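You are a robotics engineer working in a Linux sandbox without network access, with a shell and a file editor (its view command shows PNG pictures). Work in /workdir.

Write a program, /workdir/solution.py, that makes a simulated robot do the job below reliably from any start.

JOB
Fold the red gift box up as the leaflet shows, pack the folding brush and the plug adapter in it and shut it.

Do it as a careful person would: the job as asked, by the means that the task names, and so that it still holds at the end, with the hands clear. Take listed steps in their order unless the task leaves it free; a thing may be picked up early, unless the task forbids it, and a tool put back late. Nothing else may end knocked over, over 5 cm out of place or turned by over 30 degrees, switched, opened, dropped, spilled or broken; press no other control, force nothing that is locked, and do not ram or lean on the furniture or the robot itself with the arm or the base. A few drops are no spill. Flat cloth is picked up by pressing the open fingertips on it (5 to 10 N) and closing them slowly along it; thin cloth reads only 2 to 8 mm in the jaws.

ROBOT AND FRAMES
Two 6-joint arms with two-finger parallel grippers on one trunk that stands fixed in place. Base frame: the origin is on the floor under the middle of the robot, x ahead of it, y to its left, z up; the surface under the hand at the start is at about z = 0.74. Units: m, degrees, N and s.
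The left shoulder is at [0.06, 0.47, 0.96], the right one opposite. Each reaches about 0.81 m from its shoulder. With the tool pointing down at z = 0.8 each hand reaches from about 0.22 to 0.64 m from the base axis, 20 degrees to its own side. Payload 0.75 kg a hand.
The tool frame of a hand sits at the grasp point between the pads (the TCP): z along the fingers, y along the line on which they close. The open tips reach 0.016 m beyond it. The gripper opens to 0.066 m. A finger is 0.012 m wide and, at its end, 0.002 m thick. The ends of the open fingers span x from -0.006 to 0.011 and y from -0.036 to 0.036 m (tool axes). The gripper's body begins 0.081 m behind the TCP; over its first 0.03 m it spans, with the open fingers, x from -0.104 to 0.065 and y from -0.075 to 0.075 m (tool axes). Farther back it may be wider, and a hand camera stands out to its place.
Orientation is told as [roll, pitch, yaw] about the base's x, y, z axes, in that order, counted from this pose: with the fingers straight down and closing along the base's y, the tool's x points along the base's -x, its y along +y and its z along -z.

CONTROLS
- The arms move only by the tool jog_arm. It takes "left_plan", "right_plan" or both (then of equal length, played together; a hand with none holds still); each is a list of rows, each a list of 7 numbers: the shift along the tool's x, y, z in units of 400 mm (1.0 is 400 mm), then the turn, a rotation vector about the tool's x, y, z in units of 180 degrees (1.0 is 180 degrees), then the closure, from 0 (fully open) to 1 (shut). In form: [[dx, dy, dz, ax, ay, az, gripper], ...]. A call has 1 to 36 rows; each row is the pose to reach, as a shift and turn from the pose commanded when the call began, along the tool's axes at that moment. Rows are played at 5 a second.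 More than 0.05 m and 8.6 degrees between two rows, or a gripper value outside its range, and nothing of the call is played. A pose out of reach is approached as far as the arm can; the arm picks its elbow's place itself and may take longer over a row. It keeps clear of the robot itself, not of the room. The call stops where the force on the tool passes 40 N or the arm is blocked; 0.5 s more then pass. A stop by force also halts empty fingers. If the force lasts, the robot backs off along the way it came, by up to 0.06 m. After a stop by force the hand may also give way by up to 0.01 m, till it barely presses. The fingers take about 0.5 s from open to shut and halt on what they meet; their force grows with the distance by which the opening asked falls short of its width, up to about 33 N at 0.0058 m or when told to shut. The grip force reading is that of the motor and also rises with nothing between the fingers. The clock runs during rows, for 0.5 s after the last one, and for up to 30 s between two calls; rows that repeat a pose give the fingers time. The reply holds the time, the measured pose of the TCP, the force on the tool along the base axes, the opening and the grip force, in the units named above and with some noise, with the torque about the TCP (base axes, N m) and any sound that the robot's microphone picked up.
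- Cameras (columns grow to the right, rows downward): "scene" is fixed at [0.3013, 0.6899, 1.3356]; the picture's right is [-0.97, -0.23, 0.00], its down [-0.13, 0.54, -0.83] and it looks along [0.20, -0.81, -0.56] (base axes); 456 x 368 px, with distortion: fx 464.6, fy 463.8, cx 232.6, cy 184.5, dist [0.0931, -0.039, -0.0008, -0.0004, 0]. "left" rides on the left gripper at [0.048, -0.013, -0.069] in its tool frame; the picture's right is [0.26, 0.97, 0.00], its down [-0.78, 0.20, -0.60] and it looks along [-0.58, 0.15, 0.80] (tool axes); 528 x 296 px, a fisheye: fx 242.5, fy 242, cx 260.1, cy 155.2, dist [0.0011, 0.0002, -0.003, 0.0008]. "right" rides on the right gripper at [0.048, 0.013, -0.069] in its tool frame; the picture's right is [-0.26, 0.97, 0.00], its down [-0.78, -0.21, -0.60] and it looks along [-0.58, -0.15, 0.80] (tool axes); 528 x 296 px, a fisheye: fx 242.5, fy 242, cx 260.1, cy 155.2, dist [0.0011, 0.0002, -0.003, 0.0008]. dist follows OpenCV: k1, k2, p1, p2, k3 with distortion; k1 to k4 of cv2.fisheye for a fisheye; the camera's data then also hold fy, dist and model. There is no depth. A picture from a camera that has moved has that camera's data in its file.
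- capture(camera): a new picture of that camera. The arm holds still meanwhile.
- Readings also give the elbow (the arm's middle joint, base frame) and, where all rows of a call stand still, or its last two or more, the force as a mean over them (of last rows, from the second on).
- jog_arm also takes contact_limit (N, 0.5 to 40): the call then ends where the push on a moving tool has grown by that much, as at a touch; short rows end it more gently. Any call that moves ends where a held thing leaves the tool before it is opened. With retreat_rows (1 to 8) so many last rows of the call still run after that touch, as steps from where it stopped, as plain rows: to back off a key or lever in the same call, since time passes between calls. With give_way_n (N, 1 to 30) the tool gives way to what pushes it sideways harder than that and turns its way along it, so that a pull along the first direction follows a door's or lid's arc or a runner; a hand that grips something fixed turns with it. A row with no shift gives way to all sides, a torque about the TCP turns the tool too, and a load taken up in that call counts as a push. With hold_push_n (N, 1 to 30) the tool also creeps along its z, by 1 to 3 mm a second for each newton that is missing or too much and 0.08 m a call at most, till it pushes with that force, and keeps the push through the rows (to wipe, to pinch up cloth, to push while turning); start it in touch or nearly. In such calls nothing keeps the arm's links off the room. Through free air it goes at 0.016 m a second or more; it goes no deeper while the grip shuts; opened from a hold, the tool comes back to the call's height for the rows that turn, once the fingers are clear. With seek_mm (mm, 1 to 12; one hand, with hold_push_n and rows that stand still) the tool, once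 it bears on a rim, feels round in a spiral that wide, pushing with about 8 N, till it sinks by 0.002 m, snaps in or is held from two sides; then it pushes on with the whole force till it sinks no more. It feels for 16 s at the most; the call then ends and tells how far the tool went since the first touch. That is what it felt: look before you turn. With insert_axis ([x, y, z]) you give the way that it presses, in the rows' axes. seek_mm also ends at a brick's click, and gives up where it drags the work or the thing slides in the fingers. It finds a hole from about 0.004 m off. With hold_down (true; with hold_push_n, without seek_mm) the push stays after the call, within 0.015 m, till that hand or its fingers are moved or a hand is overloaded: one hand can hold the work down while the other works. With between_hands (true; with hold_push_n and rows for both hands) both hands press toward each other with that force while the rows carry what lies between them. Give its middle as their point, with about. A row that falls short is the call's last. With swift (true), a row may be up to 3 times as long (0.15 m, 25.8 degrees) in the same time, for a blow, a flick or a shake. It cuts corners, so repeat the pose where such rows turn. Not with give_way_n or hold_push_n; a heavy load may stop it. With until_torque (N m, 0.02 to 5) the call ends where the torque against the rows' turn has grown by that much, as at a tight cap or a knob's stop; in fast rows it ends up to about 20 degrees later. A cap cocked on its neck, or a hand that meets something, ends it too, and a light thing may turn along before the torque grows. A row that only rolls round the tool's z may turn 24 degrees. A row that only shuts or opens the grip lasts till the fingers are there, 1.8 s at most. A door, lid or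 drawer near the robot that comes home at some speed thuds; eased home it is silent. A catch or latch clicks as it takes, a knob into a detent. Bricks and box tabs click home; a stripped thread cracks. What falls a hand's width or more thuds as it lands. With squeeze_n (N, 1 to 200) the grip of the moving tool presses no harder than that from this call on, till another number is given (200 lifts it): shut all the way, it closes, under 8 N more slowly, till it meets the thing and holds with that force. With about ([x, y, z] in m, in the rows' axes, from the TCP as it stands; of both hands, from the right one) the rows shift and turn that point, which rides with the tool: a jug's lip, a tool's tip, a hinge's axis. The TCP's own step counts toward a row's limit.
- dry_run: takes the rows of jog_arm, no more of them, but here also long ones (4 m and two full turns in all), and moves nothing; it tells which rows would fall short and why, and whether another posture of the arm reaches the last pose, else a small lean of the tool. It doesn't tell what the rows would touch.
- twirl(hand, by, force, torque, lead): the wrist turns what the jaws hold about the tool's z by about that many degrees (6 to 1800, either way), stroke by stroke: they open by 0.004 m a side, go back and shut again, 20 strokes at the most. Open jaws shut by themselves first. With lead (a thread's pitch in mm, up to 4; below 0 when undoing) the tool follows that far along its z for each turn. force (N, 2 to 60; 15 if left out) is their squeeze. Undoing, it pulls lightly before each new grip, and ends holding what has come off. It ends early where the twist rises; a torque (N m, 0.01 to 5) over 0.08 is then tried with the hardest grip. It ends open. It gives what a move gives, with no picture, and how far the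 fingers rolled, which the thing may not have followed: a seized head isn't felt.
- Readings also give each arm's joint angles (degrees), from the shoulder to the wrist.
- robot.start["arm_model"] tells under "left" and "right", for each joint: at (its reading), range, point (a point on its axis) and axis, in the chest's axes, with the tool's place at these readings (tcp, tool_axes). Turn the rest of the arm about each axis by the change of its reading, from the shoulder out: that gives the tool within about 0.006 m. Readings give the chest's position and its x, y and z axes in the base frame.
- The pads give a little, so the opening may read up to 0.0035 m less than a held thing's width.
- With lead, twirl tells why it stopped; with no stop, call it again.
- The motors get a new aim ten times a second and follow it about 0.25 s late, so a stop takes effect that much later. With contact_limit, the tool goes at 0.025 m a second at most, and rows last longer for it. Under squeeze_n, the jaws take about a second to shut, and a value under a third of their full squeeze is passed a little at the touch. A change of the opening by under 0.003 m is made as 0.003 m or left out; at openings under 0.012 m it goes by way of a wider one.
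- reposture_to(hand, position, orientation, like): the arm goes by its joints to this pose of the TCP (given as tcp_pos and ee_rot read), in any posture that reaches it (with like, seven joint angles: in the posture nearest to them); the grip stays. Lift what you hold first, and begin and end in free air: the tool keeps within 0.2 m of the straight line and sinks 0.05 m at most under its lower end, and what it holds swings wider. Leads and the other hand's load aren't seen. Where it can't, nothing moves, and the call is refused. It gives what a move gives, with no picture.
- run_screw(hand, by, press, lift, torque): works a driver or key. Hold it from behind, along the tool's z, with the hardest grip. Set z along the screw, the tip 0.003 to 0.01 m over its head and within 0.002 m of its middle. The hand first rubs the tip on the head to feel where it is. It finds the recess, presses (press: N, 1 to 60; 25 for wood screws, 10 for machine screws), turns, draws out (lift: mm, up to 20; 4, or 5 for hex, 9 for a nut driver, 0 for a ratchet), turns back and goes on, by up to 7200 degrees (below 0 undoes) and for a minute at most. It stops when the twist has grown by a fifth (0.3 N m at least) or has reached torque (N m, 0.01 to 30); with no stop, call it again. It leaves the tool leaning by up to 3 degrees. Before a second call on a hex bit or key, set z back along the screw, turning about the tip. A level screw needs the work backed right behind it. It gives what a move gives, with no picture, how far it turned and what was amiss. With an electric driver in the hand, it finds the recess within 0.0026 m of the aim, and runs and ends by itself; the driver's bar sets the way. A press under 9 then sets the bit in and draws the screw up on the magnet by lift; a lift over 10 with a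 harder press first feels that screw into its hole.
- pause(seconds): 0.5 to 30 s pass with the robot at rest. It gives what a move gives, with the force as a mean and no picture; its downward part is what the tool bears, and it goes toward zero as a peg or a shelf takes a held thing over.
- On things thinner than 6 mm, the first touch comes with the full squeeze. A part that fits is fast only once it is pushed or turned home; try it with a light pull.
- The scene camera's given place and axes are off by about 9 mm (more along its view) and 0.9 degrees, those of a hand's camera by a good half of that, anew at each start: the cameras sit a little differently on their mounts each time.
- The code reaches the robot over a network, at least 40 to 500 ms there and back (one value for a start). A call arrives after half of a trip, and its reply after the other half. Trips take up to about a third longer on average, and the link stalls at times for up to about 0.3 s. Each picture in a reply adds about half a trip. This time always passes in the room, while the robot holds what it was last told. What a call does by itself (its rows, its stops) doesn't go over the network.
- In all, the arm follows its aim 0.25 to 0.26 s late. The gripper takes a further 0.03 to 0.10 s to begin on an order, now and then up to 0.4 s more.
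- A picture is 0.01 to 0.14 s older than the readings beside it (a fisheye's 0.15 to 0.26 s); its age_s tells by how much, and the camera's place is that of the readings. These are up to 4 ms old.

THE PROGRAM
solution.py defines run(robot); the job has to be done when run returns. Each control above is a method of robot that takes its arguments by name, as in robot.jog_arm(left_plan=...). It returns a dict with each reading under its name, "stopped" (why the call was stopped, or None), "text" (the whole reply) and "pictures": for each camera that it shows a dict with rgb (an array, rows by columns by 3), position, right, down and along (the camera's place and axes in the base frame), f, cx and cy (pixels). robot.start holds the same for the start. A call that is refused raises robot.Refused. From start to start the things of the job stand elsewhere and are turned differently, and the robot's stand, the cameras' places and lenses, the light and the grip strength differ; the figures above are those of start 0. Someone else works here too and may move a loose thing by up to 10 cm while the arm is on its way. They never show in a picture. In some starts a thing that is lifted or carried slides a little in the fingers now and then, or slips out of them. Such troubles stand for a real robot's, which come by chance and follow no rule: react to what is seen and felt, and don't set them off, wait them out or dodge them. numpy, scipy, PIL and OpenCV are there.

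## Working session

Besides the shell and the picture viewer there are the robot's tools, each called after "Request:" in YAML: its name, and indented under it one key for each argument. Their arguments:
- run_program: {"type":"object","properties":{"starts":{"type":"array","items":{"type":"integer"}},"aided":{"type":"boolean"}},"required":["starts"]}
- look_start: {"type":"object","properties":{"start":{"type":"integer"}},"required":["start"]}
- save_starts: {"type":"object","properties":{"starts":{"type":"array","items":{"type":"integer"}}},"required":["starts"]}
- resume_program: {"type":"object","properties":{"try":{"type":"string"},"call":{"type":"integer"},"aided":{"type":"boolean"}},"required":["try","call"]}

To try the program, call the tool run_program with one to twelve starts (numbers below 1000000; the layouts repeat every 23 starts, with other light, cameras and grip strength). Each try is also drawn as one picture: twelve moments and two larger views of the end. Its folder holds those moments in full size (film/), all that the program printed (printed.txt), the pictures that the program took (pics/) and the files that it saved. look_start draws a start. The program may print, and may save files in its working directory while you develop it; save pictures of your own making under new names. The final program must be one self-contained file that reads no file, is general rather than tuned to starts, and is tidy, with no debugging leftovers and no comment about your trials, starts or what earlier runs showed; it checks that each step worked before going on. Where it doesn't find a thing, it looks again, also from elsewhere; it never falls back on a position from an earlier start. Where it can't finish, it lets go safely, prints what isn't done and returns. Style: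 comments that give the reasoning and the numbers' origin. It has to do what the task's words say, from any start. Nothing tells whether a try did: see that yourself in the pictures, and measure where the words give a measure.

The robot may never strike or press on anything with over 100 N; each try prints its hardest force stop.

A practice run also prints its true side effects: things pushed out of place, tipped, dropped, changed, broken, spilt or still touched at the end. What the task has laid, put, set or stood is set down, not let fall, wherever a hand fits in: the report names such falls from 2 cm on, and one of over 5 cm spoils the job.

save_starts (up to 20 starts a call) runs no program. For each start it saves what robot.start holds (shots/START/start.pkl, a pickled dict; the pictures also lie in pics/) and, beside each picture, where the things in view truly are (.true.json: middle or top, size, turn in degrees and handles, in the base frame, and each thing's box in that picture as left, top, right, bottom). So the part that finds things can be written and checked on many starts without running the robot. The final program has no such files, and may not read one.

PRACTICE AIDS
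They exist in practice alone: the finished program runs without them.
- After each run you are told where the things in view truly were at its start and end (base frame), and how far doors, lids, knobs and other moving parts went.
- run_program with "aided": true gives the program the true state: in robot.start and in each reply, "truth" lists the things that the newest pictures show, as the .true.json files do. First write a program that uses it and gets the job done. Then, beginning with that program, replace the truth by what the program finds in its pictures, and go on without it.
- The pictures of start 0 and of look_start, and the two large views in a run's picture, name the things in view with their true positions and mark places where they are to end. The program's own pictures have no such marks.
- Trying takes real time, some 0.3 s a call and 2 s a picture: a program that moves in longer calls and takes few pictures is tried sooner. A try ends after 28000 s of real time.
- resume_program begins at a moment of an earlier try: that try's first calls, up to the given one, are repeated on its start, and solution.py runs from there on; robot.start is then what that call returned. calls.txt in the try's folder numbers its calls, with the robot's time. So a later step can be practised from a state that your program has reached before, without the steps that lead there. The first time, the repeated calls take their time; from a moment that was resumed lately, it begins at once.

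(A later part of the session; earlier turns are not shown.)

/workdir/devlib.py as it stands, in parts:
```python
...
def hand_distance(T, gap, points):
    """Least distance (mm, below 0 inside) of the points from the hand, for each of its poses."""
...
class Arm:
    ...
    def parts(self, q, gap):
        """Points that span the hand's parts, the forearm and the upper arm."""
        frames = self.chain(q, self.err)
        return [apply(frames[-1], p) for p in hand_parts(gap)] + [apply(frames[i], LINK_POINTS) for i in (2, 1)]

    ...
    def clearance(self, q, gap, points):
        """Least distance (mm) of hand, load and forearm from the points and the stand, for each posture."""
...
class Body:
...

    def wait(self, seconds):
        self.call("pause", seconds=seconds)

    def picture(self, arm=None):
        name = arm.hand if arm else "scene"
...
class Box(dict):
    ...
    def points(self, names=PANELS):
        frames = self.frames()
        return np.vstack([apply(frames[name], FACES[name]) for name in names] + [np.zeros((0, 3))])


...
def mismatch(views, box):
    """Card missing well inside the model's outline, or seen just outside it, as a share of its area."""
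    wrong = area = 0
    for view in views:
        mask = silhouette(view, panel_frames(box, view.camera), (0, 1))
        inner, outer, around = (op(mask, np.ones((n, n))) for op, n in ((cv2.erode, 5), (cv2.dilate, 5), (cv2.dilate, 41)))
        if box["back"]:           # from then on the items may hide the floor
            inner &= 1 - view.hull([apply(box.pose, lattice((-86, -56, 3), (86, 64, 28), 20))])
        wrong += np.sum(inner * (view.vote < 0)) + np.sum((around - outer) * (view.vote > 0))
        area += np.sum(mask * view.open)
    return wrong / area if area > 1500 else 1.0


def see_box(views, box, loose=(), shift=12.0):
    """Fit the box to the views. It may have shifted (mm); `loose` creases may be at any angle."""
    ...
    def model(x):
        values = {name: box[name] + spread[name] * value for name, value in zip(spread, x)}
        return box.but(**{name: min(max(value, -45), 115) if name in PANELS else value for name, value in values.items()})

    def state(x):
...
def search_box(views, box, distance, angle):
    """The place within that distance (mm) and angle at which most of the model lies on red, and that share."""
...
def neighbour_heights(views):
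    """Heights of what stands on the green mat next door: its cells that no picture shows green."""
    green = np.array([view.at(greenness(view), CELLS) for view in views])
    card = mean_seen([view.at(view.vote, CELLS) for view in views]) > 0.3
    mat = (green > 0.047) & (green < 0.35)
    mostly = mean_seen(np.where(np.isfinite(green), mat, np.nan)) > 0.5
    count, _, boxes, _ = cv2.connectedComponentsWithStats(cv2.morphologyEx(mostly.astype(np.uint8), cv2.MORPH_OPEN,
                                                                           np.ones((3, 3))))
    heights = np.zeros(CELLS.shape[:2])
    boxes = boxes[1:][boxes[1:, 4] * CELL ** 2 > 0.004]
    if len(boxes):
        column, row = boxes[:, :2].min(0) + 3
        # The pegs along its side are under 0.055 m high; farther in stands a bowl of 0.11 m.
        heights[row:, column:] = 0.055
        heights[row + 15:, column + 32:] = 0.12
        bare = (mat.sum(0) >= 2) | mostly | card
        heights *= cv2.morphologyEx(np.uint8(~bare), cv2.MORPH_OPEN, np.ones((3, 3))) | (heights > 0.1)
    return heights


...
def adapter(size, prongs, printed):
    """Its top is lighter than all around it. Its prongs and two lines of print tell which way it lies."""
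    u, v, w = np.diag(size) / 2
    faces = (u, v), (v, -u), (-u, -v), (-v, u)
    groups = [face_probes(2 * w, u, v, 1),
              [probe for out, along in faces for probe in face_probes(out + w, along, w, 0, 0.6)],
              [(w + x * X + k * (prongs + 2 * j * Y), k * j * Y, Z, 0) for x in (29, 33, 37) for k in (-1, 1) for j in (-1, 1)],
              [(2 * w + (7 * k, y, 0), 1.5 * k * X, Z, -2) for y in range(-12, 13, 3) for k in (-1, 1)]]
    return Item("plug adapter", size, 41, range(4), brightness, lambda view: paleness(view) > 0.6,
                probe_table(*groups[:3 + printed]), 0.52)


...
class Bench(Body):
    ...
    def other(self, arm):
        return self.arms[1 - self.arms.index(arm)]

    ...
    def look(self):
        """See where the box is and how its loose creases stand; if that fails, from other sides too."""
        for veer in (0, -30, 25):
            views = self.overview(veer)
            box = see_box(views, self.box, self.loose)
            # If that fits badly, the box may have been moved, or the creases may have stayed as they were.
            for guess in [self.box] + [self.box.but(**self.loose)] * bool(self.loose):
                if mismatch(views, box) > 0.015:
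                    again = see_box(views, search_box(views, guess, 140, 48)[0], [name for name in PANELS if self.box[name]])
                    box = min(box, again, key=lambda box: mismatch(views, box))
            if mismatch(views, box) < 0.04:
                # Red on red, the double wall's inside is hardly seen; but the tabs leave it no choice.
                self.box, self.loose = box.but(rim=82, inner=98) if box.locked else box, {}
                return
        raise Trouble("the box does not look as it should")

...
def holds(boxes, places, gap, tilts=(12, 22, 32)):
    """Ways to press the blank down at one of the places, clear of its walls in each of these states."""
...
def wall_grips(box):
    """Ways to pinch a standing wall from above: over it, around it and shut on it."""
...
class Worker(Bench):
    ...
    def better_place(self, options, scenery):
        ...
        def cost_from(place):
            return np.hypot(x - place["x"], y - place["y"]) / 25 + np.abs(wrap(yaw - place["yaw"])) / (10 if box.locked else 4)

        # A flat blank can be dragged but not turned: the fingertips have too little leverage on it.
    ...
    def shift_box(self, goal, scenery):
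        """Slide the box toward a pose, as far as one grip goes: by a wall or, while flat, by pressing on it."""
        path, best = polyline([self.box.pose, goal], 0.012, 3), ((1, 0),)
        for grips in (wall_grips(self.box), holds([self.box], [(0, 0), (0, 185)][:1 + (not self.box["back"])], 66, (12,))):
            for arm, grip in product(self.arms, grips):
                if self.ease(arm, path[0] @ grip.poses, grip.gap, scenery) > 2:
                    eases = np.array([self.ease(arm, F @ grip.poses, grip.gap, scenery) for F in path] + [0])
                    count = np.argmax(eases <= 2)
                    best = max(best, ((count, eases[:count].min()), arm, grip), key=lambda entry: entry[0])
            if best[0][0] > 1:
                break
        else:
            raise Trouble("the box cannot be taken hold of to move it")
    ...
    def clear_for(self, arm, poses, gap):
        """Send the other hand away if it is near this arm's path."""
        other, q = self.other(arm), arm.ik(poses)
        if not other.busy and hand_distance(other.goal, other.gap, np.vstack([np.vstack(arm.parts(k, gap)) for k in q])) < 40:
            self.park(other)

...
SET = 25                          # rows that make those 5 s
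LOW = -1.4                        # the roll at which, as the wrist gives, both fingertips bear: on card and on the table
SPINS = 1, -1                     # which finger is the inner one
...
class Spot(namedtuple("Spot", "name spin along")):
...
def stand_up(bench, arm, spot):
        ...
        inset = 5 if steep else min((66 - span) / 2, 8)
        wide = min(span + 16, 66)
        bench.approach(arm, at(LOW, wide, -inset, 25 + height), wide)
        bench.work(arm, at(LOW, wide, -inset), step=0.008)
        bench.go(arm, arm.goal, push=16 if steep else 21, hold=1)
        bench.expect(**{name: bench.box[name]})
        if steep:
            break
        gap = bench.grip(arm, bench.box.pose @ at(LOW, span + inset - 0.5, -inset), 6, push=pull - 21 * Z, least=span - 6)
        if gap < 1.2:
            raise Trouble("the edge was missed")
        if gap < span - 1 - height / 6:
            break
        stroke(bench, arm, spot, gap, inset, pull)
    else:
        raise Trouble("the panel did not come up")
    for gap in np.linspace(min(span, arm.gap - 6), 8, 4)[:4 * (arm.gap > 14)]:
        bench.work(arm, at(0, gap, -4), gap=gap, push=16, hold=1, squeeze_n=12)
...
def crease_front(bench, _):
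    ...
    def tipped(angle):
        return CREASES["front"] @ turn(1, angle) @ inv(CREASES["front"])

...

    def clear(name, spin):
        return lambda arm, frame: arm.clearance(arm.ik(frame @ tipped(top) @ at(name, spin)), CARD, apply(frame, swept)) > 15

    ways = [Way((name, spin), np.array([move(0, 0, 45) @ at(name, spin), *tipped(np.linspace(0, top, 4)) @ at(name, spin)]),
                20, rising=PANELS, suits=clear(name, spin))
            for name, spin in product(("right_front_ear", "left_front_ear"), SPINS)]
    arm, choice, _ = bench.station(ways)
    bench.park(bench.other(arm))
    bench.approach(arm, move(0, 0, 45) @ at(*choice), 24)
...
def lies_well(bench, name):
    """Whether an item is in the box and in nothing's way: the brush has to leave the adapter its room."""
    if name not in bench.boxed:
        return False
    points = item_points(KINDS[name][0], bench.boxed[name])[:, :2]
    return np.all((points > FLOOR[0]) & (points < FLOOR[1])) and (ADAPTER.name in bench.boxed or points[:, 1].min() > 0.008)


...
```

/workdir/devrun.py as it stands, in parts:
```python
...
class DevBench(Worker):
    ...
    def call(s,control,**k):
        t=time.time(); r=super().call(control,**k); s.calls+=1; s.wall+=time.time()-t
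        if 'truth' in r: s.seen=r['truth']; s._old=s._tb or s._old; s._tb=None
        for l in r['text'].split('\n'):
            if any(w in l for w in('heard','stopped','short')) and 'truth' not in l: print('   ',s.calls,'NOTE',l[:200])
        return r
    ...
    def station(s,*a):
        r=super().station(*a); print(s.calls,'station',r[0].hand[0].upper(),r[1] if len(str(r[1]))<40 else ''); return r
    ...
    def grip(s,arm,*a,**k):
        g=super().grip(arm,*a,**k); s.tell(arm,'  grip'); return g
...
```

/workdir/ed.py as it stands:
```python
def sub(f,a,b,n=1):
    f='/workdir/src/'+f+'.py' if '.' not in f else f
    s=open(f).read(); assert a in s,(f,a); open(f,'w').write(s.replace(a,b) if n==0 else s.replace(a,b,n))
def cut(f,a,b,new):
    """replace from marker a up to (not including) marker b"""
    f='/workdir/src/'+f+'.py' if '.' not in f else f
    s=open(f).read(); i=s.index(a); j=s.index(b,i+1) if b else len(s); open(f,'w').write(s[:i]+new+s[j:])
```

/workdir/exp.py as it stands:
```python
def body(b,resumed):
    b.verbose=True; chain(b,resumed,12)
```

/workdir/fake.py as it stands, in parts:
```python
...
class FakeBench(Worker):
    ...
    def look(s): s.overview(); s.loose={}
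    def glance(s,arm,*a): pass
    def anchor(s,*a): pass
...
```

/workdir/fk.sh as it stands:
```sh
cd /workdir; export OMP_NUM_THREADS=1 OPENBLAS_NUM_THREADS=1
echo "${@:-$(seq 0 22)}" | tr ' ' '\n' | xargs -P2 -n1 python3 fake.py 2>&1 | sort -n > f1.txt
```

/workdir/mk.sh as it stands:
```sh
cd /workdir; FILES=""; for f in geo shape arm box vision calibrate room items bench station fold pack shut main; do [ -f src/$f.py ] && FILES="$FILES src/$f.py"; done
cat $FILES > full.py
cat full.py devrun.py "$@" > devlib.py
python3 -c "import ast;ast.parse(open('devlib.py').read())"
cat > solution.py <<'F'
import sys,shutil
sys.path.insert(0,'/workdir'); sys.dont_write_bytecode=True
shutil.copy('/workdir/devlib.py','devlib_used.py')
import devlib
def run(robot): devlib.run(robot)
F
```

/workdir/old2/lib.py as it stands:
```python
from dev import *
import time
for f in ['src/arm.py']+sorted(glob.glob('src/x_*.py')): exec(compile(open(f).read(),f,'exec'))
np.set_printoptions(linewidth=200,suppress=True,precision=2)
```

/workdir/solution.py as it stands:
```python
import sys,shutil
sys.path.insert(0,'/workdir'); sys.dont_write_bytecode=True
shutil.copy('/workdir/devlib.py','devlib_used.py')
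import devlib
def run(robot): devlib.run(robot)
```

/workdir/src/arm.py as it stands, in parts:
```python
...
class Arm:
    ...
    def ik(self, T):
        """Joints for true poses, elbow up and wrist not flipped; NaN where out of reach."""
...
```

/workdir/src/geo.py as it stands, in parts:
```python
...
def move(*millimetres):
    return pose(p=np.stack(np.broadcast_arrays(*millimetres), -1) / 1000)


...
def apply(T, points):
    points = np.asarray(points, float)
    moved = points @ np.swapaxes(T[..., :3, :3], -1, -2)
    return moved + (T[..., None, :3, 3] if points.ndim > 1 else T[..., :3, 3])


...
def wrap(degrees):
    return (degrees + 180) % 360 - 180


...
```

```bash
cd /workdir; python - <<'E'
from ed import *
sub('arm','''    def wait(self, seconds):
        self.call("pause", seconds=seconds)

''','')
sub('room','''    count, _, boxes, _ = cv2.connectedComponentsWithStats(cv2.morphologyEx(mostly.astype(np.uint8), cv2.MORPH_OPEN,
                                                                           np.ones((3, 3))))
''','''    boxes = cv2.connectedComponentsWithStats(cv2.morphologyEx(np.uint8(mostly), cv2.MORPH_OPEN, np.ones((3, 3))))[2]
''')
sub('bench','''                    again = see_box(views, search_box(views, guess, 140, 48)[0], [name for name in PANELS if self.box[name]])
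''','''                    bent = [name for name in PANELS if self.box[name]]
                    again = see_box(views, search_box(views, guess, 140, 48)[0], bent)
''')
sub('fold','''# the roll at which, as the wrist gives, both fingertips bear: on card and on the table''','''# the roll at which, as the wrist gives, one fingertip bears on card, one on the table''')
sub('fold','''        gap = bench.grip(arm, bench.box.pose @ at(LOW, span + inset - 0.5, -inset), 6, push=pull - 21 * Z, least=span - 6)
''','''        clamp = bench.box.pose @ at(LOW, span + inset - 0.5, -inset)
        gap = bench.grip(arm, clamp, 6, push=pull - 21 * Z, least=span - 6)
''')
sub('fold','''    def clear(name, spin):
        return lambda arm, frame: arm.clearance(arm.ik(frame @ tipped(top) @ at(name, spin)), CARD, apply(frame, swept)) > 15

    ways = [Way((name, spin), np.array([move(0, 0, 45) @ at(name, spin), *tipped(np.linspace(0, top, 4)) @ at(name, spin)]),
                20, rising=PANELS, suits=clear(name, spin))
            for name, spin in product(("right_front_ear", "left_front_ear"), SPINS)]
    arm, choice, _ = bench.station(ways)
''','''    def way(name, spin):
        def clear(arm, frame):
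            return arm.clearance(arm.ik(frame @ poses[-1]), CARD, apply(frame, swept)) > 15

        poses = np.array([move(0, 0, 45) @ at(name, spin), *tipped(np.linspace(0, top, 4)) @ at(name, spin)])
        return Way((name, spin), poses, 20, rising=PANELS, suits=clear)

    arm, choice, _ = bench.station([way(f"{side}_front_ear", spin) for side, spin in product(("right", "left"), SPINS)])
''')
sub('items','''              [(w + x * X + k * (prongs + 2 * j * Y), k * j * Y, Z, 0) for x in (29, 33, 37) for k in (-1, 1) for j in (-1, 1)],
''','''              [(w + x * X + k * (prongs + 2 * j * Y), k * j * Y, Z, 0)
               for x, k, j in product((29, 33, 37), (-1, 1), (-1, 1))],
''')
sub('pack','''    return np.all((points > FLOOR[0]) & (points < FLOOR[1])) and (ADAPTER.name in bench.boxed or points[:, 1].min() > 0.008)
''','''    leaves_room = ADAPTER.name in bench.boxed or points[:, 1].min() > 0.008
    return np.all((points > FLOOR[0]) & (points < FLOOR[1])) and leaves_room
''')
sub('station','''            return np.hypot(x - place["x"], y - place["y"]) / 25 + np.abs(wrap(yaw - place["yaw"])) / (10 if box.locked else 4)
''','''            turning = np.abs(wrap(yaw - place["yaw"])) / (10 if box.locked else 4)
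            return np.hypot(x - place["x"], y - place["y"]) / 25 + turning
''')
sub('station','''        for grips in (wall_grips(self.box), holds([self.box], [(0, 0), (0, 185)][:1 + (not self.box["back"])], 66, (12,))):
''','''        flat_places = [(0, 0)] if self.box["back"] else [(0, 0), (0, 185)]
        for grips in (wall_grips(self.box), holds([self.box], flat_places, 66, (12,))):
''')
sub('station','''        other, q = self.other(arm), arm.ik(poses)
        if not other.busy and hand_distance(other.goal, other.gap, np.vstack([np.vstack(arm.parts(k, gap)) for k in q])) < 40:
''','''        other, swept = self.other(arm), np.vstack([part for q in arm.ik(poses) for part in arm.parts(q, gap)])
        if not other.busy and hand_distance(other.goal, other.gap, swept) < 40:
''')
sub('vision','''        inner, outer, around = (op(mask, np.ones((n, n))) for op, n in ((cv2.erode, 5), (cv2.dilate, 5), (cv2.dilate, 41)))
''','''        inner = cv2.erode(mask, np.ones((5, 5)))
        outer, around = (cv2.dilate(mask, np.ones((n, n))) for n in (5, 41))
''')
sub('vision','''        return box.but(**{name: min(max(value, -45), 115) if name in PANELS else value for name, value in values.items()})
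''','''        return box.but(**values | {name: min(max(values[name], -45), 115) for name in values if name in PANELS})
''')
E
grep -n "wait(" devrun.py fake.py lib.py; sleep 200; cat f1.txt | cut -c1-140 | grep -E "FAIL|LOW|Error"; wc -l f1.txt; pgrep -f fake.py | wc -l
```

```text
TypeError: FakeBench.glance() got an unexpected keyword argument 'shift'
TypeError: FakeBench.glance() got an unexpected keyword argument 'shift'
TypeError: FakeBench.glance() got an unexpected keyword argument 'shift'
TypeError: FakeBench.glance() got an unexpected keyword argument 'shift'
TypeError: FakeBench.glance() got an unexpected keyword argument 'shift'
TypeError: FakeBench.glance() got an unexpected keyword argument 'shift'
TypeError: FakeBench.glance() got an unexpected keyword argument 'shift'
TypeError: FakeBench.glance() got an unexpected keyword argument 'shift'
TypeError: FakeBench.glance() got an unexpected keyword argument 'shift'
TypeError: FakeBench.glance() got an unexpected keyword argument 'shift'
TypeError: FakeBench.glance() got an unexpected keyword argument 'shift'
TypeError: FakeBench.glance() got an unexpected keyword argument 'shift'
TypeError: FakeBench.glance() got an unexpected keyword argument 'shift'
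TypeError: FakeBench.glance() got an unexpected keyword argument 'shift'
TypeError: FakeBench.glance() got an unexpected keyword argument 'shift'
TypeError: FakeBench.glance() got an unexpected keyword argument 'shift'
TypeError: FakeBench.glance() got an unexpected keyword argument 'shift'
TypeError: FakeBench.glance() got an unexpected keyword argument 'shift'
TypeError: FakeBench.glance() got an unexpected keyword argument 'shift'
TypeError: FakeBench.glance() got an unexpected keyword argument 'shift'
TypeError: FakeBench.glance() got an unexpected keyword argument 'shift'
TypeError: FakeBench.glance() got an unexpected keyword argument 'shift'
TypeError: FakeBench.glance() got an unexpected keyword argument 'shift'
184 f1.txt
0
```

```bash
cd /workdir; sed -i 's/def glance(s,arm,\*a): pass/def glance(s,arm,*a,**k): pass/' fake.py; sh mk.sh exp.py; awk 'length>120' full.py | wc -l; time sh fk.sh; grep -E "FAIL|LOW|Error" f1.txt | cut -c1-200; wc -l f1.txt; cp full.py solution.py
```

```text
0
1 19s shifts 3 rows 3748 |rpaRpRpp|osiRpR|feapLRR(310,10,-20)L|cfr(344,10,-12)Rp|rinRp|pta|rpaLL|rbapL|pitR~p595,198~LLOW1/53|cliLp|tlip(382,47,74)LLOW4/-3|pliL
4 17s shifts 10 rows 4121 |rpaL(350,-44,34)(370,-70,30)R|osiR(355,10,30)L|feaLR(385,-30,30)pL(355,-50,20)R|cfr(400,30,20)Rp|rinRp|pta|rpa(400,30,30)L(445,30,120)R|rba(348,49,-166)pRLOW16/-2|pitL~p545,
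9 15s shifts 6 rows 3882 |rpaR(400,-130,-0)R|osipRR|feaRRpRp(310,-30,0)L|cfr(325,-50,-0)Rp|rinRp|pta|rpaL(400,-110,-0)L|rba(310,-10,0)pL|pit~f543,106~LRLOW-1/41|cliLp|tli(385,50,80)L|pliL
14 14s shifts 6 rows 4041 |rpaR(400,-90,-0)R|osipRR|feaRpRR(340,-10,-0)LLOW-1/30|cfrRp|rinRp|pta|rpa(325,-10,10)L(400,-70,-0)L|rba(370,30,-0)L|pit~f525,-58~R~p606,-227~R|cliLp|tli(385,50,80)L|pliL
15 15s shifts 5 rows 4064 |rpaR(370,-10,30)L|osiRLpp|feaLRpL(340,-30,20)R|cfr(400,-30,20)RpLOW35/-3|rinRp|pta|rpaL(400,-30,-0)L|rbapL|pit~f592,143~L~p574,-124~R|cliLp|tli(385,50,80)L|pliL
17 13s shifts 4 rows 4025 |rpapLppL|osipLL|feaLRpLp(340,-30,20)R|cfr(400,-30,20)RpLOW35/-3|rinRp|pta|rpaL(400,-30,0)L|rbapL|pit~f588,171~LR|cliLp|tli(385,50,80)L|pliL
19 15s shifts 8 rows 4187 |rpaR(351,-152,21)RLOW13/-3|osiRR|feaRR(385,-150,20)pR(340,-150,10)R|cfr(370,-150,10)Rp|rin(370,-110,10)Rp|pta|rpaL(400,-110,-0)L|rba(370,30,0)pL|pit~f547,68~L~p629,-253~R|cl
20 14s shifts 7 rows 3904 |rpaR(368,-39,1)(400,-70,10)R|osiR(357,-59,10)R|feaRRpL(340,-30,10)L|cfr(370,-30,10)RpLOW36/-3|rinRp|pta|rpaL(370,-30,-10)L|rbapL|pitLR|cliLp|tli(385,50,80)L|pliL
22 15s shifts 5 rows 4029 |rpa(385,-10,37)LpLpp|osiRL|feaLpLRp(340,-30,20)RLOW3/-3|cfrp(400,-30,20)RpLOW6/-3|rinRp|pta|rpaL(400,-30,-0)L|rbapL|pit~f570,152~L~p583,-164~R|cliLp|tli(385,50,80)L|pliL
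23 f1.txt
real	3m34.476s
user	6m46.236s
sys	0m4.789s
```

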